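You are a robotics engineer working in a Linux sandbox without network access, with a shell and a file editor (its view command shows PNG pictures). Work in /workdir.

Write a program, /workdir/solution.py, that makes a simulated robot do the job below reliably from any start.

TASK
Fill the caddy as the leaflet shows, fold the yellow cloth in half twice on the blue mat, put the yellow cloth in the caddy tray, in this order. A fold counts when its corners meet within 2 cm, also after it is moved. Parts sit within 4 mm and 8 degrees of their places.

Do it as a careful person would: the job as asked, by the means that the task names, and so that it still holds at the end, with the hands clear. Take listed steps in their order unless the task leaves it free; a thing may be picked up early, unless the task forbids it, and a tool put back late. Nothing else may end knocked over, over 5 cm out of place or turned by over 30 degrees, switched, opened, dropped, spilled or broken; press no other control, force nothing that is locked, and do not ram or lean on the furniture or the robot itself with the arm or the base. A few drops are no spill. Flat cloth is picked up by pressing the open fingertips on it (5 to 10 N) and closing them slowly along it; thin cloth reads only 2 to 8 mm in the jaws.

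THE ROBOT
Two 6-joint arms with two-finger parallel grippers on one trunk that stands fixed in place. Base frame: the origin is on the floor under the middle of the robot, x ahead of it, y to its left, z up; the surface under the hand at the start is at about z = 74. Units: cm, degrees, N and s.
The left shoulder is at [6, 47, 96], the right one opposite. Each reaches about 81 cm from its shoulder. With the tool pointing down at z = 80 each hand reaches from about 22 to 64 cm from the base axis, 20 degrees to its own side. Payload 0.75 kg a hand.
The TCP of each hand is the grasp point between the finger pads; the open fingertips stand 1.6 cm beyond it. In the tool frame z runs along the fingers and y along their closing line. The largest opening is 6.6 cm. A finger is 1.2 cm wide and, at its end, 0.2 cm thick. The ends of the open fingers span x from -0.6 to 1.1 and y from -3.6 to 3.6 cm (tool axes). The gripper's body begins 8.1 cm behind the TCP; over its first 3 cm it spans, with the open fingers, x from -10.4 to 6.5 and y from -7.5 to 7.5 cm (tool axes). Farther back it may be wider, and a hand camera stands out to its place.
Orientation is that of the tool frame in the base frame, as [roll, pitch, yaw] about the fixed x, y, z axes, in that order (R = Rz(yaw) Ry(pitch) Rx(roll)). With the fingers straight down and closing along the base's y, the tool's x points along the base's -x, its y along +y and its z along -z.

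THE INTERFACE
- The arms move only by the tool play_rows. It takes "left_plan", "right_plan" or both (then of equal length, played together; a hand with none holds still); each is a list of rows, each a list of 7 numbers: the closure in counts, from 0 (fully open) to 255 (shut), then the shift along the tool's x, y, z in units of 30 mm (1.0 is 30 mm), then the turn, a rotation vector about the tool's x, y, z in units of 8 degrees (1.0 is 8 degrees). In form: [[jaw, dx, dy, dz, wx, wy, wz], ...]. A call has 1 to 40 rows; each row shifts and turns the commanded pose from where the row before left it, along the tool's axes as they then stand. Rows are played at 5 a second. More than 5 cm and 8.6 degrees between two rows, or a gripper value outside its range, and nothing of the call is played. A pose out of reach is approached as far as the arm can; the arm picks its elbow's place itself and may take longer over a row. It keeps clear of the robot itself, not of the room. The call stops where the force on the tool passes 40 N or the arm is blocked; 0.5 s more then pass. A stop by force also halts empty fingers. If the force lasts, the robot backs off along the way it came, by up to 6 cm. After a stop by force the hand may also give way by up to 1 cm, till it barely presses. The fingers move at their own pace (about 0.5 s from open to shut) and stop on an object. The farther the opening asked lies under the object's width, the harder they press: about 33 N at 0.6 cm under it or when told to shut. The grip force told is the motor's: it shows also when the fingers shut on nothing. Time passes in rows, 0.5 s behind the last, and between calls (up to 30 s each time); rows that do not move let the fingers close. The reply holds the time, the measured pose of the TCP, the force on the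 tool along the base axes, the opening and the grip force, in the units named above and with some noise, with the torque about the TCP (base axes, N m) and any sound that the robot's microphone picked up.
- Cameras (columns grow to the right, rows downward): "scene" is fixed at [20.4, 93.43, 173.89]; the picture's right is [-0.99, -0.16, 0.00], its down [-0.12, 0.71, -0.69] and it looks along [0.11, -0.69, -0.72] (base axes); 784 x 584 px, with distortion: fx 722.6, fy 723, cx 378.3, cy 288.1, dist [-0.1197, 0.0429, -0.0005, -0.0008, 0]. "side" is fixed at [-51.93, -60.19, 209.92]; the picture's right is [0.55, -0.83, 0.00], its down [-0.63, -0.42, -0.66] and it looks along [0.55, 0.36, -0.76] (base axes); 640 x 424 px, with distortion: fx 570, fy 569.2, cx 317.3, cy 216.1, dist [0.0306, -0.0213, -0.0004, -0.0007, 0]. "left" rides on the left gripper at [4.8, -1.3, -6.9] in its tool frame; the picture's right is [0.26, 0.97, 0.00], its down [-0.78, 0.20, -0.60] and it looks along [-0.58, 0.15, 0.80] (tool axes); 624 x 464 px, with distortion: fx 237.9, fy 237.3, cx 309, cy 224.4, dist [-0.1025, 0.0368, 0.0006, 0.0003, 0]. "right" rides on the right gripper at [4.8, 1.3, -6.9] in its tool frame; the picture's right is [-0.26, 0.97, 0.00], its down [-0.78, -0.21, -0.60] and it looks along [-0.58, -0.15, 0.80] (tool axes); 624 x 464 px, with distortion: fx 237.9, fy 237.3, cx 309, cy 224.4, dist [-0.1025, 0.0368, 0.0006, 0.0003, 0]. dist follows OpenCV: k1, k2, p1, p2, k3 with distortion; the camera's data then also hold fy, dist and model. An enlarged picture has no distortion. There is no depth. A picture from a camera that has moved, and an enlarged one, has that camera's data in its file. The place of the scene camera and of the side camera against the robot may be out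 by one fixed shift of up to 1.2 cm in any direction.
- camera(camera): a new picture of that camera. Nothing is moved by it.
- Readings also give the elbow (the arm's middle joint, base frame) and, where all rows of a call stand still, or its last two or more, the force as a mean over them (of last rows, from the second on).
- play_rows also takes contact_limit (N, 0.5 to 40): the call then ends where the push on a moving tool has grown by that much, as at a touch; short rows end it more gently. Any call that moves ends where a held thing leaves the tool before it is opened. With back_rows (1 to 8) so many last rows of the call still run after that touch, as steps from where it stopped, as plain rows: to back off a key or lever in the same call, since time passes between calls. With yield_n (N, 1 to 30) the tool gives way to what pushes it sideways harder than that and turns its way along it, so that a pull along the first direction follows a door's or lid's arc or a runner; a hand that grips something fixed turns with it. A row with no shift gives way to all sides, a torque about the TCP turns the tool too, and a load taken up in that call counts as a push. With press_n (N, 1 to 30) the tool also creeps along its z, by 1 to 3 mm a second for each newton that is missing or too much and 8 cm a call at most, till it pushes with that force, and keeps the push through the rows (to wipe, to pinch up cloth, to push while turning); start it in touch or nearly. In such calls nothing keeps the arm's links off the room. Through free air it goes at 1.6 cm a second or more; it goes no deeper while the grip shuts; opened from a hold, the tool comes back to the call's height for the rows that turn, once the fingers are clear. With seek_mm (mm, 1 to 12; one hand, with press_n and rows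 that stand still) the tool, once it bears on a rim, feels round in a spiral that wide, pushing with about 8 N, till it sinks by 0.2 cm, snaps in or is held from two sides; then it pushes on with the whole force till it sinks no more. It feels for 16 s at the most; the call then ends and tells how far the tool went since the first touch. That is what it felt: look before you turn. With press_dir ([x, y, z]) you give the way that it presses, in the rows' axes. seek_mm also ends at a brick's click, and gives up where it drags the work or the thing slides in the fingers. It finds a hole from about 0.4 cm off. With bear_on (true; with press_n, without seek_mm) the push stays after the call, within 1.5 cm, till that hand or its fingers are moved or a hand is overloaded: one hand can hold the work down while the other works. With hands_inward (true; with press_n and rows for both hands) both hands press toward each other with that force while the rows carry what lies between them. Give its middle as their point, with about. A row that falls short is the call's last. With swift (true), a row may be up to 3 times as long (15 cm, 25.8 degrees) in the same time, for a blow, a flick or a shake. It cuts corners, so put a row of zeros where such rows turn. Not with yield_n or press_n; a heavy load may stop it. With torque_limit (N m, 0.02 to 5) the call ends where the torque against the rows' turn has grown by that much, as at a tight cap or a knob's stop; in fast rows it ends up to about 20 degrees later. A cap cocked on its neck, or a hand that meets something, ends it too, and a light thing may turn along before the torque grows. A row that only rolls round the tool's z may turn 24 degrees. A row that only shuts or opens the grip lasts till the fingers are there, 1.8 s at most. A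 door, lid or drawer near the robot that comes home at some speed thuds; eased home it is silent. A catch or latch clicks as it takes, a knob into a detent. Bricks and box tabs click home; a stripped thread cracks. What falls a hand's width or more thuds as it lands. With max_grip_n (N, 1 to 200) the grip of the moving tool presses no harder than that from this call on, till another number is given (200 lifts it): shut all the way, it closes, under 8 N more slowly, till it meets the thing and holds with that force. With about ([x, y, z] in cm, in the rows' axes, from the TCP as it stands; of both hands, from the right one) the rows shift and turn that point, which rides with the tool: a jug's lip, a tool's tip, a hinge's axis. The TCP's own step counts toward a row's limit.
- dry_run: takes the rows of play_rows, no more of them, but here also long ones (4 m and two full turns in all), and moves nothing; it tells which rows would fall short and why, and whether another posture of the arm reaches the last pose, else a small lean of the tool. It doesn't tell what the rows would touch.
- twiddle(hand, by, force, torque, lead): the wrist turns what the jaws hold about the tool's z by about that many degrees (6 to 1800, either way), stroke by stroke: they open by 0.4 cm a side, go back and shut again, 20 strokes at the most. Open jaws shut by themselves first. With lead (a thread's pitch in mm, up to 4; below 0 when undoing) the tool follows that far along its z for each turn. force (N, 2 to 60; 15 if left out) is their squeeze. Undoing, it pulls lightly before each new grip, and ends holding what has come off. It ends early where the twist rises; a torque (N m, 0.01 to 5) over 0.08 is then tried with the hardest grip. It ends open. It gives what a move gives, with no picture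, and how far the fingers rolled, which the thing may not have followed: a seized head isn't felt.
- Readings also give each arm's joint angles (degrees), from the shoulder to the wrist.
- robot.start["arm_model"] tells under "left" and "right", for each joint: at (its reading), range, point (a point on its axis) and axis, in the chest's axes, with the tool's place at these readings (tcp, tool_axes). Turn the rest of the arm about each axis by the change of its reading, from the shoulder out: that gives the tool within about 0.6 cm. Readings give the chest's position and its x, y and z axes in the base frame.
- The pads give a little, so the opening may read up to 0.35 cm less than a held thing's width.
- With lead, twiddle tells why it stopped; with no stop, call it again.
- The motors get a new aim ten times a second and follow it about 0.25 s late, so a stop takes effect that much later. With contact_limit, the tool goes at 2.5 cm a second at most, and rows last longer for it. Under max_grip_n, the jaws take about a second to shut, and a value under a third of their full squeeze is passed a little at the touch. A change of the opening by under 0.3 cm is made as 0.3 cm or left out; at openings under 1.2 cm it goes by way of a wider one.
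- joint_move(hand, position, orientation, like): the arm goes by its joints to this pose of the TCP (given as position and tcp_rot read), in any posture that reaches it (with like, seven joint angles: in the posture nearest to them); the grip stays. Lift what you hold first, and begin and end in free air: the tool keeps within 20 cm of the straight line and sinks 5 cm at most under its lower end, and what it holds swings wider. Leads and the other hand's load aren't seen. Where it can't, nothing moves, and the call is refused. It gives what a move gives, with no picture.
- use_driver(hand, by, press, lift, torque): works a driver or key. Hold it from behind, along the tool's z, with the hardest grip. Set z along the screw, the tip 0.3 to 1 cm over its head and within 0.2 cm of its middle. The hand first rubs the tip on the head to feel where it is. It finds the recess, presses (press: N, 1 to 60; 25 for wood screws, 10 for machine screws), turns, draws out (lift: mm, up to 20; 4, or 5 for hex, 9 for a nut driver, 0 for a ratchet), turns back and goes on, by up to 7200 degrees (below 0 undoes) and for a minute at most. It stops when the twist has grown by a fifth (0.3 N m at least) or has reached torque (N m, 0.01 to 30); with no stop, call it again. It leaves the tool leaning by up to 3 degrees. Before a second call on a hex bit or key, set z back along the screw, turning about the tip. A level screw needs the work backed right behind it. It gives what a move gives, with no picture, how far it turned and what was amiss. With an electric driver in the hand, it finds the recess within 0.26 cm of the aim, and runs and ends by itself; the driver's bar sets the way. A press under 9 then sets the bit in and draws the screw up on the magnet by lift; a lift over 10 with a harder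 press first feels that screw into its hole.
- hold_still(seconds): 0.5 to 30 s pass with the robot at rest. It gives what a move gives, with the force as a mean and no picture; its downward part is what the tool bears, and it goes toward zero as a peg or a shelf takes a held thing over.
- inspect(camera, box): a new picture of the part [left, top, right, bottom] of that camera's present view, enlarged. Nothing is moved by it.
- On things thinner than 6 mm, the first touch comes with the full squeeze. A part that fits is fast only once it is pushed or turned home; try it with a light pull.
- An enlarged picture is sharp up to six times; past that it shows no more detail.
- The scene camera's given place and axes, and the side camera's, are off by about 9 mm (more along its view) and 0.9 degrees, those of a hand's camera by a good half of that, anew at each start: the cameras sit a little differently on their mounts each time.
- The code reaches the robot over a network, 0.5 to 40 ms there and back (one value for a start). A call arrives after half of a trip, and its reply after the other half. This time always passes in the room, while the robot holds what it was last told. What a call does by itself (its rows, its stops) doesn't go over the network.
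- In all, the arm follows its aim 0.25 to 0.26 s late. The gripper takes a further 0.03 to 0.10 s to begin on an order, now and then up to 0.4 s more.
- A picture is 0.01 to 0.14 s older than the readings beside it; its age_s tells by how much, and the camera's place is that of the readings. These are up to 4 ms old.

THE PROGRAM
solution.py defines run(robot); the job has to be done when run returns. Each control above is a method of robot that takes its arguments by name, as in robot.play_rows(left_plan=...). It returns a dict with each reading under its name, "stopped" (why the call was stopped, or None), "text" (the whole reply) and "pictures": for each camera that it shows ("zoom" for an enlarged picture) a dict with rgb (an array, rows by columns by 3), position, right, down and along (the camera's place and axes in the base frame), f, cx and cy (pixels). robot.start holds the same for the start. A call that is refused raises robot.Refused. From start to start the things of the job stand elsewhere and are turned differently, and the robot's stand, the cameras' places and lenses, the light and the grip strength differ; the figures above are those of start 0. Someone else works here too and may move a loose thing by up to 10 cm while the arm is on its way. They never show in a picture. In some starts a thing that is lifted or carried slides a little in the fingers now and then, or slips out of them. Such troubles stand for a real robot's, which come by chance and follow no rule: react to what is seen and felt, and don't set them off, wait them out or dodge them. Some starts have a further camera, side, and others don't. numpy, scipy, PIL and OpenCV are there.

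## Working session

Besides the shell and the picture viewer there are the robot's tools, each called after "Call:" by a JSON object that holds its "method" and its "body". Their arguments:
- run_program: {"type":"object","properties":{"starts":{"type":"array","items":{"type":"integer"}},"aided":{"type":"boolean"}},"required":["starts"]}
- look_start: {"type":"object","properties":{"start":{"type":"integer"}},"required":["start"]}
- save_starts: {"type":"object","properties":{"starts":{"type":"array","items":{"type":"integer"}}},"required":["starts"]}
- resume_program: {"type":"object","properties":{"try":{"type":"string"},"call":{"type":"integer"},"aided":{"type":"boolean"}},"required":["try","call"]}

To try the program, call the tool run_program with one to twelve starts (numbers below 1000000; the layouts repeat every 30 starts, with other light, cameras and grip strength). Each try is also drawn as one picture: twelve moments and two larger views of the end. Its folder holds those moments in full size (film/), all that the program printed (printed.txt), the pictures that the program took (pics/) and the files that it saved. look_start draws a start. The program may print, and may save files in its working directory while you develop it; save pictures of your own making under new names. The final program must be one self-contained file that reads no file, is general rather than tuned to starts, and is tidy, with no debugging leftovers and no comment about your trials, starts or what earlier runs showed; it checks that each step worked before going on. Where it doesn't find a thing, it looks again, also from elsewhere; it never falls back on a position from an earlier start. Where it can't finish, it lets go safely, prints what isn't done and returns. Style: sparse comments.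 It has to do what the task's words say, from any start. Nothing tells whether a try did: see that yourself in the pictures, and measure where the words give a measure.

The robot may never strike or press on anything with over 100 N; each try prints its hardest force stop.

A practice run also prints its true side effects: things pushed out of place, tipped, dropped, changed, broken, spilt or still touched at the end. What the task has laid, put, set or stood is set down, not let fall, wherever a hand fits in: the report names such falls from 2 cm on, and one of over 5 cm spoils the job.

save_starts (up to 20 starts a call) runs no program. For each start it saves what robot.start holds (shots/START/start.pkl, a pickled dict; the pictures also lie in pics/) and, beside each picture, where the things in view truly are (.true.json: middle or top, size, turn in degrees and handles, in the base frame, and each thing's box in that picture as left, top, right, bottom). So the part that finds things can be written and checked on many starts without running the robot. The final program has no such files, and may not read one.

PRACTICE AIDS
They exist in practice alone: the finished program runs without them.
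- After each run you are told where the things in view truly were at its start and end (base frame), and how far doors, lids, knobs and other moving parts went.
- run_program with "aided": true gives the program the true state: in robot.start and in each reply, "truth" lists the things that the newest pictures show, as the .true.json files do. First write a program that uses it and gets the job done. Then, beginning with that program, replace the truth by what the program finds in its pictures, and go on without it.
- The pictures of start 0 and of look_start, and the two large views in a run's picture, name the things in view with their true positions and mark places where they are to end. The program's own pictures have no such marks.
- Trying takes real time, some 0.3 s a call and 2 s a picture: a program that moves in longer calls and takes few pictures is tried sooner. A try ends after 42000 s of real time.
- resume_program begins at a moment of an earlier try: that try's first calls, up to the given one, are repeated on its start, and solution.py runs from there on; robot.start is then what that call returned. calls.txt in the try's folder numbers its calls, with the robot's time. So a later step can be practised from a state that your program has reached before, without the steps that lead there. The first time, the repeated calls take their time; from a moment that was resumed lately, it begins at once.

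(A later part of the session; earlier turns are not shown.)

View /workdir/view/a.png

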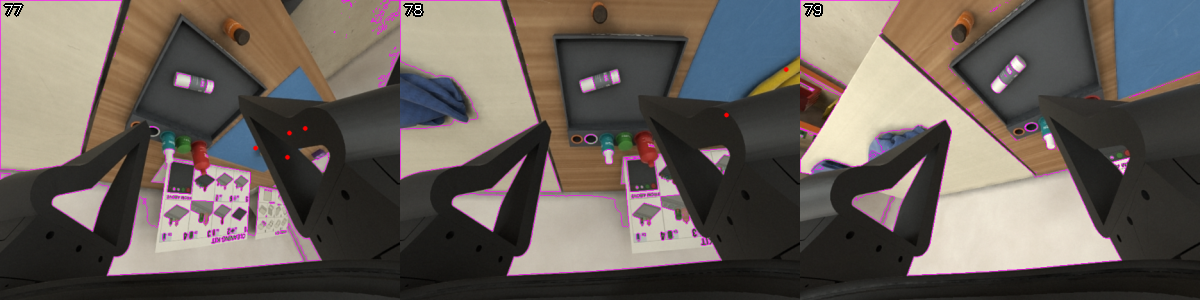

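```bash
cd /workdir; wc -l src/*.py dev/*.py; cat src/p1_core.py
```

```text
   312 src/p1_core.py
   106 src/p2_view.py
   257 src/p3_survey.py
   109 src/p4_items.py
    78 src/p4b_table.py
   251 src/p5_caddy.py
   186 src/p6_cloth.py
   457 src/p7_fold.py
    20 dev/bench.py
    26 dev/c1.py
   147 dev/cl.py
    13 dev/cov.py
    18 dev/cs.py
    19 dev/cy.py
    32 dev/e1.py
    31 dev/e2.py
    26 dev/e3.py
     8 dev/ed.py
    10 dev/fell.py
    21 dev/fric.py
    41 dev/hook.py
    13 dev/ic.py
    10 dev/it.py
    12 dev/jumps.py
    53 dev/kin.py
    31 dev/kin2.py
    35 dev/lib0.py
    25 dev/meas1.py
    17 dev/mont.py
    11 dev/ms.py
    40 dev/off.py
    10 dev/pics.py
    10 dev/plans.py
    10 dev/res.py
    11 dev/rs.py
     5 dev/st.py
     7 dev/state.py
     8 dev/t1.py
    15 dev/t10.py
    11 dev/t11.py
     7 dev/t12.py
    12 dev/t13.py
    19 dev/t14.py
     7 dev/t2.py
    15 dev/t3.py
    17 dev/t4.py
    13 dev/t5.py
    13 dev/t6.py
     8 dev/t7.py
     9 dev/t8.py
    16 dev/t9.py
    16 dev/tg.py
   100 dev/trk.py
    10 dev/truth.py
    15 dev/tt.py
     4 dev/tv.py
    11 dev/vw.py
    13 dev/x1.py
    20 dev/x2.py
    10 dev/x3.py
     9 dev/x4.py
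     6 dev/x5.py
    22 dev/x6.py
    19 dev/x7.py
    15 dev/y1.py
     4 dev/y2.py
    12 dev/zm.py
     9 dev/zs.py
  2933 total
"""Fill the caddy, fold the yellow cloth twice on the mat and lay it in the caddy's tray.

Lengths are in cm and angles in degrees. A tool pose is [x, y, z, lean_x, lean_y, spin]:
the fingers point down, are spun about the vertical and then lean toward (lean_x, lean_y).
"""
from collections import namedtuple
from contextlib import suppress
from itertools import product

import cv2
import numpy as np
from scipy import ndimage
from scipy.spatial import KDTree
from scipy.spatial.transform import Rotation

TABLE = 74.0
MAT_TOP = TABLE + 0.15
MAT_SIZE = np.array([40.0, 37.0])
MAT_COLOUR = np.float32([74, 104, 135])
CADDY_SIZE = np.array([24.0, 26.8])
WALL_TOP = TABLE + 2.2
RIM = TABLE + 3.0
FLOOR = TABLE + 0.4
WELL_ROW = 10.4
STAND_FRONT, STAND_TOP = 17.5, 83.0

# In the leaflet's order. Each is a round body with a cap; well is its place along the caddy's row.
Item = namedtuple("Item", "name colour label width shoulder cap cap_width height well")
ITEMS = (
    Item("air duster", "red", "red", 4.4, 9.6, "red", 1.4, 11.8, -8.6),
    Item("putty pot", "green", "green", 3.8, 5.6, "green", 3.8, 5.6, -3.2),
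    Item("screen spray", "teal", "teal", 3.2, 7.8, "white", 1.7, 10.6, 1.6),
    Item("swab tube", "white", "dark", 2.7, 8.1, "white", 2.7, 8.1, 5.9),
    Item("keyboard brush", "orange", "orange", 2.2, 5.4, "dark", 1.8, 7.7, 9.7),
)


class Trouble(Exception):
    """A step did not work."""


# ---------------------------------------------------------------- geometry

def first(pair):
    return pair[0]


def norm(v):
    return np.linalg.norm(v, axis=-1)


def unit(v):
    return np.asarray(v) / np.maximum(norm(v), 1e-9)[..., None]


def heading(angle):
    return np.stack([np.cos(np.radians(angle)), np.sin(np.radians(angle))], -1)


def bearing(v):
    return np.degrees(np.arctan2(v[..., 1], v[..., 0]))


def left_of(v):
    return np.stack([-v[..., 1], v[..., 0]], -1)


def wrap(angle, period=360):
    return (angle + period / 2) % period - period / 2


def at_height(xy, z):
    xy = np.asarray(xy, float)[..., :2]
    return np.concatenate([xy, np.broadcast_to(np.asarray(z)[..., None], xy[..., :1].shape)], -1)


def placed(place, points):
    """Points of a thing that stands at place = [x, y, yaw], in the base frame."""
    points = np.array(points, float)
    ex = heading(place[2])
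    points[..., :2] = place[:2] + points[..., :1] * ex + points[..., 1:2] * left_of(ex)
    return points


def rot(vector):
    return Rotation.from_rotvec(np.radians(vector)).as_matrix()


def frame(position, axes):
    out = np.zeros(np.shape(axes)[:-2] + (4, 4))
    out[..., :3, :3], out[..., :3, 3], out[..., 3, 3] = axes, position, 1
    return out


def pose(xy, z, spin, lean=(0, 0)):
    return np.array([xy[0], xy[1], z, lean[0], lean[1], spin], float)


def shifted(tool, xy=(0, 0), z=0):
    return tool + [xy[0], xy[1], z, 0, 0, 0]


def pose_frame(tool):
    return frame(tool[:3], rot([tool[4], -tool[3], 0]) @ rot([0, 0, tool[5]]) @ np.diag([-1, 1, -1]))


def frame_pose(matrix):
    along = matrix[:3, 2]
    lean = unit(along[:2]) * np.degrees(np.arctan2(norm(along[:2]), -along[2]))
    spin = bearing(-rot([-lean[1], lean[0], 0]) @ matrix[:3, 0])
    return np.r_[matrix[:3, 3], lean, spin]


def robust_fit(misfit, start, mean, spread, noise, rounds=6):
    """Gauss-Newton with a Gaussian prior and Cauchy weights. Gives the fit and its covariance."""
    x = np.array(start, float)
    prior = 1 / np.asarray(spread, float) ** 2
    for _ in range(rounds):
        r = misfit(x)
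        slope = np.stack([(misfit(x + 1e-3 * e) - r) / 1e-3 for e in np.eye(len(x))], 1)
        step = np.zeros(len(x))
        for _ in range(4):
            left = r + slope @ step
            scale = 2 * max(noise, np.median(np.abs(left)))
            weight = 1 / (1 + (left / scale) ** 2) / noise ** 2
            normal = slope.T @ (weight[:, None] * slope) + np.diag(prior)
            step = -np.linalg.solve(normal, slope.T @ (weight * r) + prior * (x - mean))
        x += step
        if np.abs(slope @ step).max() < 0.1 * noise:
            break
    return x, np.linalg.inv(normal)


# ---------------------------------------------------------------- arms

class Arm:
    """One arm. Its poses are true ones: the readings corrected by the fitted errors."""

    UPPER, CRANK, FORE, HAND = 30.585, 11.227, 30.0, 19.98
    OPEN = 6.6
    FRICTION = np.array([0.15, 1.0, 0.4, 0.2, 0.25, 0.15])
    # joint zeros, shift and tilt of the base, shift and turn of the camera
    ERROR_SPREAD = np.array([1, 1, 1, 3, 3, 3, .5, .5, .15, .3, .3, .6, .6, .6, .4, .4, .4])

    def __init__(self, robot, name):
        self.robot, self.name = robot, name
        self.side = 1 if name == "left" else -1
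        self.shoulder = np.array([6.0, 47.0 * self.side, 96.0])
        self.error = np.zeros(len(self.ERROR_SPREAD))
        self.balance = np.ones(3, np.float32)
        self.lead = np.zeros(6)
        self.note(robot.start)
        self.opening = self.OPEN if self.grip < 5 else 0.0

    def note(self, reply):
        def read(key):
            return np.array(reply[f"{self.name}_{key}"], float)
        self.joints = np.delete(read("joint angles"), 2)
        self.joints[[0, 3, 5]] *= -self.side
        self.reading = frame(read("position"),
                             Rotation.from_euler("xyz", read("tcp_rot"), degrees=True).as_matrix())
        self.gap, self.grip, self.force = read("finger_gap"), read("grasp_force"), read("force")

    def chain(self, joints):
        waist, upper, elbow, twist, pitch, roll = np.moveaxis(np.radians(joints), -1, 0)
        bent, fore = upper + np.radians(self.CRANK), upper + elbow
        out = self.UPPER * np.sin(bent) + self.FORE * np.sin(fore)
        up = self.UPPER * np.cos(bent) + self.FORE * np.cos(fore)
        axes = (Rotation.from_euler("ZY", np.stack([waist, fore], -1))
                * Rotation.from_euler("ZYZ", np.stack([twist, pitch, roll], -1))).as_matrix()
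        wrist = self.shoulder + np.stack([out * np.cos(waist), out * np.sin(waist), up], -1)
        return frame(wrist + self.HAND * axes[..., 2], axes)

    def base(self, error):
        tilt = rot([error[9], error[10], 0])
        return frame(self.shoulder + error[6:9] - tilt @ self.shoulder, tilt)

    def corrected(self, joints, reading, error):
        return (self.base(error) @ self.chain(joints + error[:6])
                @ np.linalg.inv(self.chain(joints)) @ reading)

    def camera(self, joints, reading, error):
        return self.corrected(joints, reading, error) @ frame(error[11:14], rot(error[14:]))

    @property
    def tool(self):
        return self.corrected(self.joints, self.reading, self.error)

    @property
    def pose(self):
        return self.unwound(frame_pose(self.tool))

    def outward(self, point):
        return unit(np.asarray(point)[..., :2] - self.shoulder[:2])

    def unwound(self, tool):
        ahead = bearing(self.outward(tool))
        return np.r_[tool[:5], ahead + wrap(tool[5] - ahead)]

    def stretch(self, tool):
        """How far the wrist is from the shoulder in this pose."""
        target = np.linalg.inv(self.base(self.error)) @ pose_frame(tool)
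        return norm(target[:3, 3] - self.HAND * target[:3, 2] - self.shoulder)

    def joints_for(self, tool):
        target = np.linalg.inv(self.base(self.error)) @ pose_frame(tool)
        wrist = target[:3, 3] - self.HAND * target[:3, 2] - self.shoulder
        a, b, c = self.UPPER, self.FORE, min(norm(wrist), self.UPPER + self.FORE - 0.02)
        waist = bearing(wrist)
        upper = np.degrees(np.arctan2(norm(wrist[:2]), wrist[2])
                           - np.arccos((a * a + c * c - b * b) / (2 * a * c))) - self.CRANK
        elbow = np.degrees(np.arccos((c * c - a * a - b * b) / (2 * a * b))) + self.CRANK
        hand = rot([0, -upper - elbow, 0]) @ rot([0, 0, -waist]) @ target[:3, :3]
        twist = bearing(hand[:, 2])
        hand = rot([0, 0, -twist]) @ hand
        pitch, roll = np.degrees(np.arctan2([hand[0, 2], hand[1, 0]], [hand[2, 2], hand[1, 1]]))
        return np.array([waist, upper, elbow, twist, pitch, roll]) - self.error[:6]

    def reaches(self, tool, stretch=59.0):
        joints = self.joints_for(tool)
        return (22 < self.stretch(tool) < stretch and 12 < joints[4] < 120
                and abs(joints[3]) < 140 and abs(joints[5]) < 165)

    def line(self, *stops, step=4.0, turn=7.0):
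        """Evenly spaced poses from the present one through the stops."""
        path = [self.pose]
        for stop in stops:
            way = self.unwound(stop) - path[-1]
            count = int(max(norm(way[:3]) / step, norm(way[3:]) / turn) + 0.999)
            path += list(np.linspace(path[-1], path[-1] + way, count + 1)[1:])
        return path[1:] or path

    def aims(self, path):
        """Joint aims for a path, each running ahead by what the joint's friction holds back."""
        joints = [self.joints_for(tool) for tool in [self.pose, *path]]
        aims = [joints[0] + self.lead]
        for before, after in zip(joints, joints[1:]):
            self.lead = np.clip(self.lead + 3 * (after - before), -self.FRICTION, self.FRICTION)
            aims.append(after + self.lead)
        return np.array(aims)

    def row(self, step=(0, 0, 0, 0, 0, 0)):
        return [float(np.clip(255 * (1 - self.opening / self.OPEN), 0, 255)), *map(float, step)]

    def play(self, rows, **options):
        reply = self.robot.play_rows(**{f"{self.name}_plan": rows}, **options)
        self.note(reply)
        return reply

    def move(self, *stops, step=4.0, turn=7.0, **options):
        return follow({self: self.line(*stops, step=step, turn=turn)}, **options)

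    def turning(self, start, end, count):
        """Poses on which each joint turns evenly, so that the wrist never passes through straight."""
        joints = np.linspace(self.joints_for(start), self.joints_for(end), count + 1)[1:] + self.error[:6]
        return [frame_pose(matrix) for matrix in self.base(self.error) @ self.chain(joints)]

    def swing(self, tool, wait=1):
        count = int(np.abs(self.joints_for(tool) - self.joints_for(self.pose)).max() / 8) + 1
        return follow({self: self.turning(self.pose, tool, count)}, wait=wait)

    def untangle(self):
        """Go back to the first posture if the wrist has flipped over."""
        if self.joints[4] < 0 or abs(self.joints[3]) > 150:
            home = [list(self.robot.start[f"{self.name}_{key}"]) for key in ("position", "tcp_rot", "joint angles")]
            self.note(self.robot.joint_move(hand=self.name, position=home[0], orientation=home[1], like=home[2]))

    def settle(self, tool, within=0.12, tries=8, point=(0, 0, 0), height=None):
        """Correct until the given point of the tool is where this pose would have it."""
        for _ in range(tries):
            off = ((self.tool - pose_frame(tool)) @ [*point, 1])[:3]
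            if norm(off[:2]) < within and abs(off[2]) < (height or 2 * within):
                return True
            self.move(tool, wait=1)
        return False

    def press(self, rows, force, **options):
        down = [float(part) for part in -self.tool[2, :3]]
        return self.play(rows, press_n=force, press_dir=down, **options)

    def jaws(self, opening, rows=1, wait=2, **options):
        plan = []
        for self.opening in np.linspace(self.opening, opening, rows + 1)[1:]:
            plan.append(self.row())
        return self.play(plan + [self.row()] * wait, **options)


def steps_between(frames):
    local = np.linalg.inv(frames[:-1]) @ frames[1:]
    turns = Rotation.from_matrix(local[:, :3, :3]).as_rotvec(degrees=True)
    return np.c_[local[:, :3, 3] / 3, turns / 8]


def follow(paths, wait=0, **options):
    """Move one or both arms along paths of equal length. Gives why it stopped, or None."""
    aims = {arm: arm.aims(path) for arm, path in paths.items()}
    steps = np.array([steps_between(arm.chain(aim)) for arm, aim in aims.items()])
    sizes = np.maximum(norm(steps[..., :3]) / 1.6, norm(steps[..., 3:])) / (3 if options.get("swift") else 1)
    parts = sizes.max(0).astype(int) + 1
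    plans = {}
    for arm, aim in aims.items():
        fine = [aim[:1]] + [np.linspace(a, b, n + 1)[1:] for a, b, n in zip(aim, aim[1:], parts)]
        rows = [arm.row(step) for step in steps_between(arm.chain(np.concatenate(fine)))]
        plans[f"{arm.name}_plan"] = rows + [arm.row()] * wait
    for row in range(0, parts.sum() + wait, 40):
        reply = arm.robot.play_rows(**{k: rows[row:row + 40] for k, rows in plans.items()}, **options)
        for arm in paths:
            arm.note(reply)
        if reply["stopped"]:
            return reply["stopped"]
    return None
```

```bash
cd /workdir; cat src/p2_view.py src/p3_survey.py
```

```text
# ---------------------------------------------------------------- pictures

def sample(image, pixels):
    flat = np.asarray(pixels, np.float32).reshape(-1, 2)
    padded = np.resize(flat, (len(flat) // 1024 + 1, 1024, 2))
    values = cv2.remap(np.asarray(image, np.float32), padded, None, cv2.INTER_LINEAR)
    values = values.reshape((-1,) + image.shape[2:])[:len(flat)]
    return values.reshape(np.shape(pixels)[:-1] + image.shape[2:])


def disc(radius):
    y, x = np.mgrid[-int(radius):int(radius) + 1, -int(radius):int(radius) + 1]
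    return (np.hypot(x, y) <= radius).astype(np.uint8)


def grid(centre, half, cell):
    ticks = np.arange(-round(half / cell), round(half / cell) + 1) * cell
    return np.stack(np.meshgrid(centre[0] + ticks, centre[1] + ticks), -1)


class View:
    """A picture from a hand's camera."""

    def __init__(self, arm, picture):
        self.arm, self.joints = arm, arm.joints
        axes = Rotation.from_matrix(np.transpose([picture[k] for k in ("right", "down", "along")]))
        self.reading = frame(picture["position"], axes.as_matrix())
        self.focal = np.array([picture["f"], picture.get("fy", picture["f"])])
        self.centre = np.array([picture["cx"], picture["cy"]])
        self.dist = np.array(picture.get("dist", np.zeros(5)), float)
        self.raw = cv2.GaussianBlur(np.asarray(picture["rgb"], np.float32), (0, 0), 0.7)
        self.size = np.array(self.raw.shape[1::-1])
        self.masks = {}

    @property
    def rgb(self):
        return self.raw * self.arm.balance

    @property
    def frame(self):
        return self.arm.camera(self.joints, self.reading, self.arm.error)

    def project(self, points, camera=None):
        camera = self.frame if camera is None else camera
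        local = (points - camera[:3, 3]) @ camera[:3, :3]
        x, y = np.moveaxis(np.clip(local[..., :2] / np.maximum(local[..., 2:], 0.01), -4, 4), -1, 0)
        k1, k2, p1, p2 = self.dist[:4]
        r = x * x + y * y
        gain = 1 + k1 * r + k2 * r * r + 2 * (p1 * y + p2 * x)
        return np.stack([x * gain + p2 * r, y * gain + p1 * r], -1) * self.focal + self.centre

    def rays(self, pixels):
        """Undistorted directions in the camera's axes, with z = 1."""
        seen = (np.asarray(pixels, float) - self.centre) / self.focal
        rays = at_height(seen, 1.0)
        for _ in range(12):
            rays[..., :2] += 0.8 * (seen - (self.project(rays, np.eye(4)) - self.centre) / self.focal)
        return rays

    def on_level(self, pixels, z):
        camera = self.frame
        rays = self.rays(pixels) @ camera[:3, :3].T
        return (camera[:3, 3] + rays * (z - camera[2, 3]) / rays[..., 2:])[..., :2]

    def shows(self, pixels, margin=2):
        return ((pixels >= margin) & (pixels <= self.size - 1 - margin)).all(-1)

    def mask(self, colour):
        if self.masks.get(colour, (None,))[0] is not self.arm.balance:
            self.masks[colour] = self.arm.balance, self.classify(colour)
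        return self.masks[colour][1]

    def classify(self, colour):
        r, g, b = np.moveaxis(np.log(self.rgb + 8), -1, 0)
        red, blue, light = r - g, b - g, self.rgb.max(-1)
        grey = (np.abs(red - 0.08) < 0.25) & (np.abs(blue + 0.03) < 0.27)
        return {
            "blue": lambda: (blue - red > 0.4) & (red < -0.15) & (blue > 0.12),
            "wood": lambda: (red + 0.45 * blue > 0.08) & (red < 0.6) & (blue < -0.1),
            "straw": lambda: (red + 0.42 * blue < 0.06) & (np.abs(red - 0.25) < 0.25) & (blue < -0.24),
            "yellow": lambda: self.mask("straw") & ((light > 150) | (blue < -0.6)),
            "red": lambda: (red > 0.6) & (blue > -0.35),
            "green": lambda: (red < -0.12) & (blue < -0.3),
            "teal": lambda: (red < -0.35) & (np.abs(blue) < 0.25),
            "orange": lambda: (red > 0.42) & (blue < -0.48),
            "white": lambda: grey & (light > 150),
            "dark": lambda: grey & (light < 125),
        }[colour]()

    def tint(self, colour):
        return self.rgb @ np.float32({
            "red": (1, -0.5, -0.5), "green": (-0.6, 1.3, -0.7), "teal": (-1, 0.5, 0.5),
            "white": (0.2, 0.2, 0.2), "orange": (0.8, 0, -0.8)}[colour])


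def look(arm):
    return View(arm, arm.robot.camera(camera=arm.name)["pictures"][arm.name])


def facing(point, distance, spin, lean=(0, 0)):
    """The pose from which the hand's camera sees the point clear of the fingers."""
    tool = pose(point, point[2], spin, lean)
    tool[:3] -= pose_frame(tool)[:3, :3] @ [4.8 - 0.2 * distance, 0, distance - 6.9]
    return tool


# ---------------------------------------------------------------- mat, caddy and calibration

Marks = namedtuple("Marks", "view thing points rays normals")


def balance_colours(views):
    """Take the camera's colour cast from the way it shows the mat."""
    blues = np.concatenate([view.raw[view.mask("blue")] for view in views])
    if len(blues) > 8000:
        views[0].arm.balance = MAT_COLOUR / np.median(blues, 0)


def find_rectangle(views, colour, size, yaws, near=(50, 0), span=75):
    """Rough place of the rectangle of this size that has this colour inside and wood around it."""
    votes = [(view, 1.0 * view.mask(colour) - view.mask("wood")) for view in views]
    best = size.prod() / 3, None
    for yaw in yaws:
        spots = placed(np.r_[near, yaw], grid((0, 0), span, 1.0))
        vote = np.clip(sum(sample(m, v.project(at_height(spots, TABLE))) for v, m in votes), -1, 1)
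        inner, outer = (cv2.boxFilter(vote, -1, tuple(int(s) + band for s in size), normalize=False)
                        for band in (0, 6))
        score = 2 * inner - outer
        if score.max() > best[0]:
            best = score.max(), np.r_[spots.reshape(-1, 2)[score.argmax()], yaw]
    return best[1]


def border(size):
    """Points round a rectangle, with their outward directions."""
    corners = size / 2 * [[-1, -1], [1, -1], [1, 1], [-1, 1]]
    sides = [np.linspace(a, b, 42)[1:-1] for a, b in zip(corners, np.roll(corners, -1, 0))]
    return np.concatenate(sides), np.repeat([-90, 0, 90, 180], 40)


def edge_marks(view, thing, colour, place, points, outward, span):
    """Where the colour gives way to wood, sought within span pixels of these points."""
    outward, expected = heading(place[2] + outward), placed(place, points)
    pixels = view.project(expected)
    normals = unit(left_of(view.project(expected + 0.01 * at_height(left_of(outward), 0)) - pixels))
    steps = np.arange(-span - 5, span + 5.1, 0.5)
    lines = pixels[:, None] + steps[:, None] * normals[:, None]
    inside, wood = (np.roll(ndimage.uniform_filter1d(sample(view.mask(name), lines), 5), shift, 1)
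                    for name, shift in ((colour, 7), ("wood", -7)))
    between = (inside * wood > 0.9) & (np.abs(steps) <= span)
    rise = np.maximum(np.gradient(sample(view.tint("orange"), lines), axis=1), 1e-3)
    peak = steps[(rise * between).argmax(1)]
    offset = np.average(steps + 0 * rise, 1, rise ** 2 * (np.abs(steps - peak[:, None]) <= 2.5))
    found = between.any(1)
    return Marks(view, thing, points[found], view.rays(pixels + offset[:, None] * normals)[found], normals[found])


def mat_marks(view, mat, span):
    points, outward = border(MAT_SIZE)
    return edge_marks(view, "mat", "blue", mat, at_height(points, MAT_TOP), outward, span)


def wall_marks(view, caddy, span):
    points, outward = border(CADDY_SIZE)
    faces_camera = ((view.frame[:2, 3] - placed(caddy, points)) * heading(caddy[2] + outward)).sum(1) > 0
    heights = np.where(faces_camera, TABLE, np.where(points[:, 1] > WELL_ROW - 3, RIM, WALL_TOP))
    return edge_marks(view, "caddy", "dark", caddy, at_height(points, heights), outward, span)


def ring(item, count=16):
    return at_height([item.well, WELL_ROW] + (item.width / 2 + 0.3) * heading(np.arange(count) * 360 / count), RIM)


def find_caddy(view):
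    """Rough place of the caddy from the row of coloured rims round its wells, or None."""
    cell = 0.2
    spots = grid(view.on_level(view.size * [0.5, 0.25], RIM), 36, cell)
    pixels, answers = view.project(at_height(spots, RIM)), []
    for item in ITEMS:
        tint = sample(view.tint(item.colour), pixels)
        offsets = np.round((ring(item)[:, :2] - [item.well, WELL_ROW]) / cell).astype(int)
        around = np.sort([np.roll(tint, -o[::-1], (0, 1)) for o in offsets], 0)[3]
        answer = np.clip((around - cv2.dilate(tint, disc(item.width / 4 / cell)) - 4) / 20, 0, 1)
        answers.append(cv2.GaussianBlur(cv2.dilate(answer, disc(3)), (0, 0), 1.5))
    best = 2.3, None
    for yaw in np.arange(-180, 0, 1.5):
        offsets = placed(np.array([0, 0, yaw]), [[item.well, 0] for item in ITEMS]) / cell
        score = sum(np.roll(a, -np.round(o[::-1]).astype(int), (0, 1)) for a, o in zip(answers, offsets))
        if score.max() > best[0]:
            best = score.max(), np.r_[spots.reshape(-1, 2)[score.argmax()] - WELL_ROW * heading(yaw + 90), yaw]
    if best[1] is None or len(rim_marks(view, best[1], 12).points) < 2 * 4:
        return None
    return best[1]


def rim_marks(view, caddy, span, items=ITEMS):
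    """Middles of the rims that show whole, sought within span pixels of where they are expected."""
    points, found = [], []
    shifts = grid((0, 0), span, span / 24).reshape(-1, 1, 2)
    for item in items:
        outline = view.project(placed(caddy, ring(item, 24)))
        if not view.shows(outline).all() or np.linalg.eigvalsh(np.cov(outline.T))[0] < 6:
            continue
        tint = view.tint(item.colour)
        hole = sample(tint, 0.4 * outline + 0.6 * outline.mean(0) + shifts).mean(1, keepdims=True)
        contrast = sample(tint, outline + shifts) - hole
        score = np.sqrt(np.maximum(contrast, 0)).mean(1)
        best = contrast[score.argmax()]
        if best.min() > max(6, 0.3 * np.median(best)):
            shift = np.average(shifts[:, 0], 0, np.maximum(score - 0.9 * score.max(), 0))
            if np.abs(shift).max() < 0.85 * span:
                points.append([item.well, WELL_ROW, RIM])
                found.append(view.project(placed(caddy, points[-1])) + shift)
    points, found = np.reshape(points, (-1, 3)), np.reshape(found, (-1, 2))
    return Marks(view, "caddy", points.repeat(2, 0), view.rays(found).repeat(2, 0),
                 np.tile(2.5 * np.eye(2), (len(points), 1)))


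def mark_misfit(points, cameras, rays, normals):
    """Distance of the marks from where they were seen, in units of about a pixel."""
    local = np.einsum("ni,nij->nj", points - cameras[:, :3, 3], cameras[:, :3, :3])
    return 240 * ((local[:, :2] / local[:, 2:] - rays[:, :2]) * normals).sum(1)


def track_caddy(view, caddy):
    """The caddy's place, measured anew near the given one, or None."""
    camera = view.frame
    for span in (12, 4):
        marks = wall_marks(view, caddy, span), rim_marks(view, caddy, span)
        points, rays, normals = (np.concatenate(part) for part in list(zip(*marks))[2:])
        if len(points) < 25:
            return None

        def misfit(place):
            return mark_misfit(placed(place, points), camera[None].repeat(len(points), 0), rays, normals)

        caddy, covariance = robust_fit(misfit, caddy, caddy, (1, 1, 3), 0.4)
    return caddy if np.median(np.abs(misfit(caddy))) < 1 and np.trace(covariance) < 0.1 else None


class Survey:
    """Fits the places of mat and caddy together with the errors of both arms and their cameras."""

    # distance, spin, lean outward, lean sideways
    STANCES = ((42, 0, 0, 0), (34, 65, -5, 0), (28, 60, 25, 25), (28, -25, 15, 30), (40, 0, 50, 0),
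               (28, 25, 15, -30), (28, -60, 25, -25), (34, -65, -5, 0), (26, 0, -15, 0), (26, 0, 30, 0))

    def __init__(self, arms):
        self.arms, self.views, self.marks = arms, [], []
        self.mat = self.caddy = None

    def tour(self, arm, sights):
        for index, (distance, spin, out, aside) in enumerate(self.STANCES):
            sight = sights()[index % len(sights())]
            ahead = arm.outward(sight)
            stance = facing(at_height(sight, TABLE), distance, bearing(ahead) + spin,
                            out * ahead + aside * left_of(ahead))
            stance[2] = max(stance[2], CLEAR)
            arm.move(within_reach(arm, stance), wait=1)
            self.add(look(arm))

    def add(self, view):
        self.views.append(view)
        balance_colours([seen for seen in self.views if seen.arm is view.arm])
        self.marks.append(mat_marks(view, self.mat, 35))
        self.fit()
        if self.caddy is None:
            self.caddy = find_caddy(view)
        if self.caddy is not None:
            self.marks.append(rim_marks(view, self.caddy, 14))
            self.fit()

    def refine(self):
        self.marks = [mat_marks(view, self.mat, 4) for view in self.views]
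        if self.caddy is not None:
            self.marks += [find(view, self.caddy, 5) for view in self.views for find in (rim_marks, wall_marks)]
        return self.fit()

    def fit(self):
        groups = []
        for number, arm in enumerate(self.arms):
            for thing in ("mat", "caddy"):
                marks = [m for m in self.marks if m.view.arm is arm and m.thing == thing and len(m.points)]
                if marks:
                    groups.append((number, thing, np.array([m.view.joints for m in marks]),
                                   np.array([m.view.reading for m in marks]),
                                   np.repeat(range(len(marks)), [len(m.points) for m in marks]),
                                   *(np.concatenate(part) for part in list(zip(*marks))[2:])))
        if not groups:
            return np.inf

        def misfit(x):
            places, errors = {"mat": x[:3], "caddy": x[3:6]}, x[6:].reshape(2, -1)
            return np.concatenate([
                mark_misfit(placed(places[thing], points),
                            self.arms[number].camera(joints, readings, errors[number])[index], rays, normals)
                for number, thing, joints, readings, index, points, rays, normals in groups])

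        places = np.r_[self.mat, np.zeros(3) if self.caddy is None else self.caddy]
        errors = np.concatenate([arm.error for arm in self.arms])
        x, _ = robust_fit(misfit, np.r_[places, errors], np.r_[places, 0 * errors],
                          np.r_[[10] * 6, Arm.ERROR_SPREAD, Arm.ERROR_SPREAD], 0.4)
        self.mat, self.caddy = x[:3], None if self.caddy is None else x[3:6]
        for arm, error in zip(self.arms, x[6:].reshape(2, -1)):
            arm.error = error
        return np.median(np.abs(misfit(x)))


CLEAR = TABLE + 19


def within_reach(arm, tool):
    """The pose, drawn toward the shoulder or pushed from it as far as the arm needs."""
    options = (shifted(tool, way * size * arm.outward(tool)) for size in range(60) for way in (-1, 1))
    return next((option for option in options if arm.reaches(option, 57)), tool)


def raised(tool, z):
    return shifted(tool, z=max(z - tool[2], 0))


def travel(arm, tool):
    """Go there over the top of everything on the table."""
    if arm.move(raised(arm.pose, CLEAR), raised(tool, CLEAR), tool, wait=1):
        raise Trouble(f"the {arm.name} arm was stopped on its way")


def park(arm):
    rest = pose((30, 48 * arm.side), 106, 0)
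    if norm(arm.pose[:3] - rest[:3]) > 4:
        travel(arm, rest)


def survey_table(robot, left, right):
    survey = Survey((left, right))
    views = [View(arm, robot.start["pictures"][arm.name]) for arm in (left, right)]
    park(right)
    for y in (22, 42, 2):
        left.move(pose((36, y), 112, 0), wait=1)
        views.append(look(left))
        balance_colours(views[2:])
        survey.mat = find_rectangle(views, "blue", MAT_SIZE, range(-180, 0, 3))
        if survey.mat is not None:
            break
    else:
        raise Trouble("the blue mat was not found")
    survey.add(views[-1])

    def near_mat(*spots):
        return list(placed(np.r_[survey.mat[:2], wrap(survey.mat[2], 90)], spots))

    def wells():
        return [] if survey.caddy is None else [placed(survey.caddy, [0, WELL_ROW])]

    survey.tour(left, lambda: near_mat((0, -12), (-12, 12), (-12, -14), (10, -18), (10, 12)))
    park(left)
    survey.tour(right, lambda: near_mat((0, -26), (-14, -24)) + wells())
    survey.refine()
    if survey.refine() > 1 or survey.caddy is None:
        raise Trouble("the mat and the caddy could not be measured")
    return survey
```

```bash
cd /workdir; cat src/p4_items.py src/p4b_table.py
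```

```text
# ---------------------------------------------------------------- finding the items

Place = namedtuple("Place", "foot axis")
UP = np.array([0.0, 0.0, 1.0])


def standing_evidence(view, item, spots):
    """For each spot, how well the picture shows the item standing there, from 0 to 1."""
    camera = view.frame
    near = unit(camera[:2, 3] - spots[..., :2])
    aside = left_of(near)

    def around(image, radius, angles, z):
        offsets = radius * heading(np.array(angles))
        return sample(image, view.project(
            np.array([spots + at_height(a * near + b * aside, z) for a, b in offsets]), camera))

    def stands_out(inner, angles, z):
        return np.clip(norm(around(shades, body + 0.7, angles, z) - inner) / 1.2 - 0.7, 0, 1).mean(0)

    body, waist, shades = item.width / 2, max(0.52 * item.shoulder, 3.6), np.sqrt(view.rgb)
    top = around(view.mask(item.cap), item.cap_width / 4, (0, 90, 180, 270), item.height).mean(0)
    top *= stands_out(around(shades, 0, (0,), item.height), range(80, 281, 40), item.height) ** 1.5
    label = np.sqrt(np.mean([around(view.mask(item.label), body, (-40, 0, 40), waist + dz)
                             for dz in (-0.6, 0.6)], (0, 1)))
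    label *= stands_out(around(shades, body, (-40, 0, 40), waist).mean(0), (-90, 90), waist)
    ground = around(view.mask("wood") | view.mask("blue"), body + 1.2, (-100, -50, 0, 50, 100), 0).mean(0)
    from_above = norm(camera[:2, 3] - spots[:, :2]) < 0.2 * (camera[2, 3] - spots[:, 2])
    return (top * np.maximum(label, 0.7 * from_above)
            * np.where(spots[:, 2] > TABLE, 1, np.clip(0.35 + 1.5 * ground, 0, 1)))


def lying_evidence(view, item, middles, axis):
    """For each spot, how well the picture shows the item lying there along this axis, from 0 to 1."""
    camera = view.frame
    aside = unit(np.cross(axis, camera[:3, 3] - middles))

    def share(colour, heights, offsets):
        points = [middles + (z - item.height / 2) * axis + y * aside for z in heights for y in offsets]
        return sample(view.mask(colour), view.project(np.array(points), camera)).mean(0)

    radius, rungs = item.width / 2, item.shoulder * np.array([0.08, 0.22, 0.92, 0.42, 0.55, 0.74])
    inner = -0.5 * radius, 0, 0.5 * radius
    spill = (share(item.colour, rungs[1:4], (-radius - 0.7, radius + 0.7))
             + 0.5 * share(item.colour, (-1.5, item.height + 1.5), (0,)))
    return (share(item.colour, rungs[:3], inner) ** 2 * np.sqrt(share(item.label, rungs[3:], inner))
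            * share(item.cap, (item.height - 0.4, item.height - 1.2), (0,)) * np.clip(1 - 1.5 * spill, 0, 1))


def outline_contrast(view, item, feet, axis):
    """For each foot, how sharply the colour changes across the outline that the item would have."""
    camera = view.frame
    offset = camera[:3, 3] - feet.mean(0)
    aside = np.cross(axis, offset)
    axes = np.array([np.cross(unit(aside), axis), unit(aside), axis])
    body, cap = item.width / 2, item.cap_width / 2
    flank = np.degrees(np.arccos(min(body / norm(aside), 1)))
    marks = [(body, side * flank, z) for side in (-1, 1) for z in np.linspace(0.4 * axis[2], 1, 7) * item.shoulder]
    marks += [(r, a, z) for r, z in ((cap, item.height), (body, item.shoulder * axis[2]))
              for a in np.linspace(flank, 360 - flank, 14) + 180 * (not axis[2] and (offset @ axis < z) == (z > 0))]
    radius, angle, z = np.transpose(marks)
    endwise = (np.arange(len(z)) >= 14) * (1 - axis[2])
    normals = at_height((1 - endwise)[:, None] * heading(angle), endwise * np.sign(z - 1))
    inner, outer = (sample(np.sqrt(view.rgb), view.project(
        feet[:, None] + (at_height(radius[:, None] * heading(angle), z) + gap * normals) @ axes, camera))
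        for gap in np.array([-1, 1]) * norm(offset) / 200)
    shown = (inner.min(-1) > 0) & (outer.min(-1) > 0)
    return np.sqrt(norm(inner - outer))[:, shown.all(0)].sum(1)


def print_contrast(view, item, place):
    """How much the band where the label's title should be differs from the plain body."""
    aside = unit(np.cross(place.axis, view.frame[:3, 3] - place.foot))
    front = item.width / 2 * heading(np.arange(-55, 56, 5)) @ [np.cross(aside, place.axis), aside]
    heights = item.shoulder * np.array([0.12, 0.88, 0.61, 0.65, 0.69, 0.73])
    blue = sample(view.rgb[..., 2], view.project(place.foot + front + heights[:, None, None] * place.axis))
    return np.abs(blue[2:] - blue[:2].mean(0)).mean()


def best_place(views, item, evidence, places):
    """The place that the views agree on best, fitted to the item's outline, and how sure it is."""
    scores = np.sort(evidence, 0)[-2:].mean(0)
    foot, axis = places[scores.argmax()]
    witnesses = [view for view, e in zip(views, evidence[:, scores.argmax()]) if e >= 0.6 * scores.max()]
    feet, fits = at_height(grid(foot, 0.9, 0.06).reshape(-1, 2), foot[2]), []
    for turn in (0,) if axis[2] else range(-12, 13, 3):
        turned = rot([0, 0, turn]) @ axis
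        moved = feet + item.height / 2 * (axis - turned)
        contrast = sum(outline_contrast(view, item, moved, turned) for view in witnesses)
        fits.append((contrast.max(), Place(moved[contrast.argmax()], turned)))
    return scores.max(), max(fits, key=first)[1]


def find_standing(views, item, spots):
    evidence = np.array([standing_evidence(view, item, spots) for view in views])
    return best_place(views, item, evidence, [(spot, UP) for spot in spots])


def find_lying(views, item, spots, yaws=range(0, 360, 12)):
    middles = spots + item.width / 2 * UP
    close = sum(sample(cv2.blur(np.float32(view.mask(item.colour)), (41, 41)), view.project(middles)) for view in views)
    middles, axes = middles[close.argsort()[-1500:]], at_height(heading(np.array(yaws)), 0)
    evidence = np.array([np.concatenate([lying_evidence(view, item, middles, axis) for axis in axes]) for view in views])
    sure, place = best_place(views, item, evidence, [(m - item.height / 2 * axis, axis) for axis in axes for m in middles])
    if item.cap_width == item.width:
        turned = Place(place.foot + item.height * place.axis, -place.axis)
        place = max(place, turned, key=lambda option: sum(print_contrast(view, item, option) for view in views))
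    return sure, place


# ---------------------------------------------------------------- room for the hands

def block(*spans):
    ticks = [np.linspace(low, high, int((high - low) / 1.7) + 2) for low, high in spans]
    return np.stack(np.meshgrid(*ticks), -1).reshape(-1, 3)


HAND_BODY = np.concatenate([block((-1.9, 2.4), (-7.5, 7.5), (-9.8, -7)), block((3, 6.7), (-2.4, 2.4), (-9.3, -7)),
                            block((-3.6, 2.5), (-3, 3), (-22, -10)), block((-10.6, -4), (-2.4, 2.4), (-14, -9.7))])


def hand_points(opening):
    fingers = [(x * min(0.6 + 0.42 * d, 2.8), side * (opening / 2 + y * np.clip(0.55 * d - 0.2, 0.2, 2.5)), 1.6 - d)
               for d in np.arange(0, 8.5, 0.9) for x in (-1, 0, 1) for y in (0, 1) for side in (-1, 1)]
    return np.concatenate([fingers, HAND_BODY])


def backed(tool, distance):
    return np.r_[tool[:3] - distance * pose_frame(tool)[:3, 2], tool[3:]]


def local(place, points):
    return placed(np.array([0, 0, -place[2]]), np.asarray(points)[..., :2] - place[:2])


def outside(place, size, points):
    """How far the points lie outside a rectangle; negative inside it."""
    return (np.abs(local(place, points)) - size / 2).max(-1)


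class Table:
    """Where things stand, and how much room they leave a hand."""

    def __init__(self, survey):
        self.left, self.right = survey.arms
        self.mat, self.caddy, self.places = survey.mat, survey.caddy, {}
        for item in ITEMS:
            spots = self.ground(self.caddy, 42)
            sure, place = find_standing(survey.views, item, spots[spots[:, 2] == TABLE])
            if sure > 0.35:
                self.places[item] = place

    def well(self, item):
        return Place(placed(self.caddy, [item.well, WELL_ROW, FLOOR]), UP)

    def move_caddy(self, caddy):
        seated = [item for item, place in self.places.items() if norm(place.foot - self.well(item).foot) < 0.1]
        self.caddy = caddy
        self.places.update({item: self.well(item) for item in seated})

    def ground(self, near, span):
        """Spots on the table and in the tray."""
        spots = grid(near, span, 0.4).reshape(-1, 2)
        within = outside(self.caddy, CADDY_SIZE, spots) < 0
        free = ~within | (local(self.caddy, spots)[:, 1] < WELL_ROW - 3)
        return at_height(spots, np.where(within, FLOOR, TABLE))[free & (spots[:, 0] > STAND_FRONT) | ~free.any()]

    def room(self, arm, tool, hand, item=None):
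        """Least distance from these points of the hand, and from the forearm, to all but the item."""
        matrix = pose_frame(tool)
        wrist = backed(tool, arm.HAND)[:3]
        forearm = wrist - at_height(np.outer(range(0, 25, 3), arm.outward(wrist)), 4)
        points = np.concatenate([hand @ matrix[:3, :3].T + matrix[:3, 3], forearm])
        xy, z = points[:, :2], points[:, 2]
        back, off = local(self.caddy, xy)[:, 1], outside(self.caddy, CADDY_SIZE, xy)
        top = np.where(norm(points - tool[:3]) > 6, z - TABLE, np.inf)
        stand = np.maximum(xy[:, 0] - STAND_FRONT - 1, z - STAND_TOP)
        leaflet = np.maximum(19 + 0.5 * (z - TABLE) - back, z - 101)
        walls = np.maximum(np.abs(off + 0.25) - 0.25, z - WALL_TOP)
        wells = np.max([off, WELL_ROW - 3 - back, z - RIM], 0) + 0.7
        items = []
        for other, (foot, axis) in self.places.items():
            aside, along = norm(np.cross(points - foot, axis)), (points - foot) @ axis
            items += [np.max([aside - width / 2, along - height, -along], 0) for width, height
                      in ((other.width, other.shoulder), (other.cap_width, other.height)) if other is not item]
        return np.min([top, stand, leaflet, walls, wells, *items])
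```

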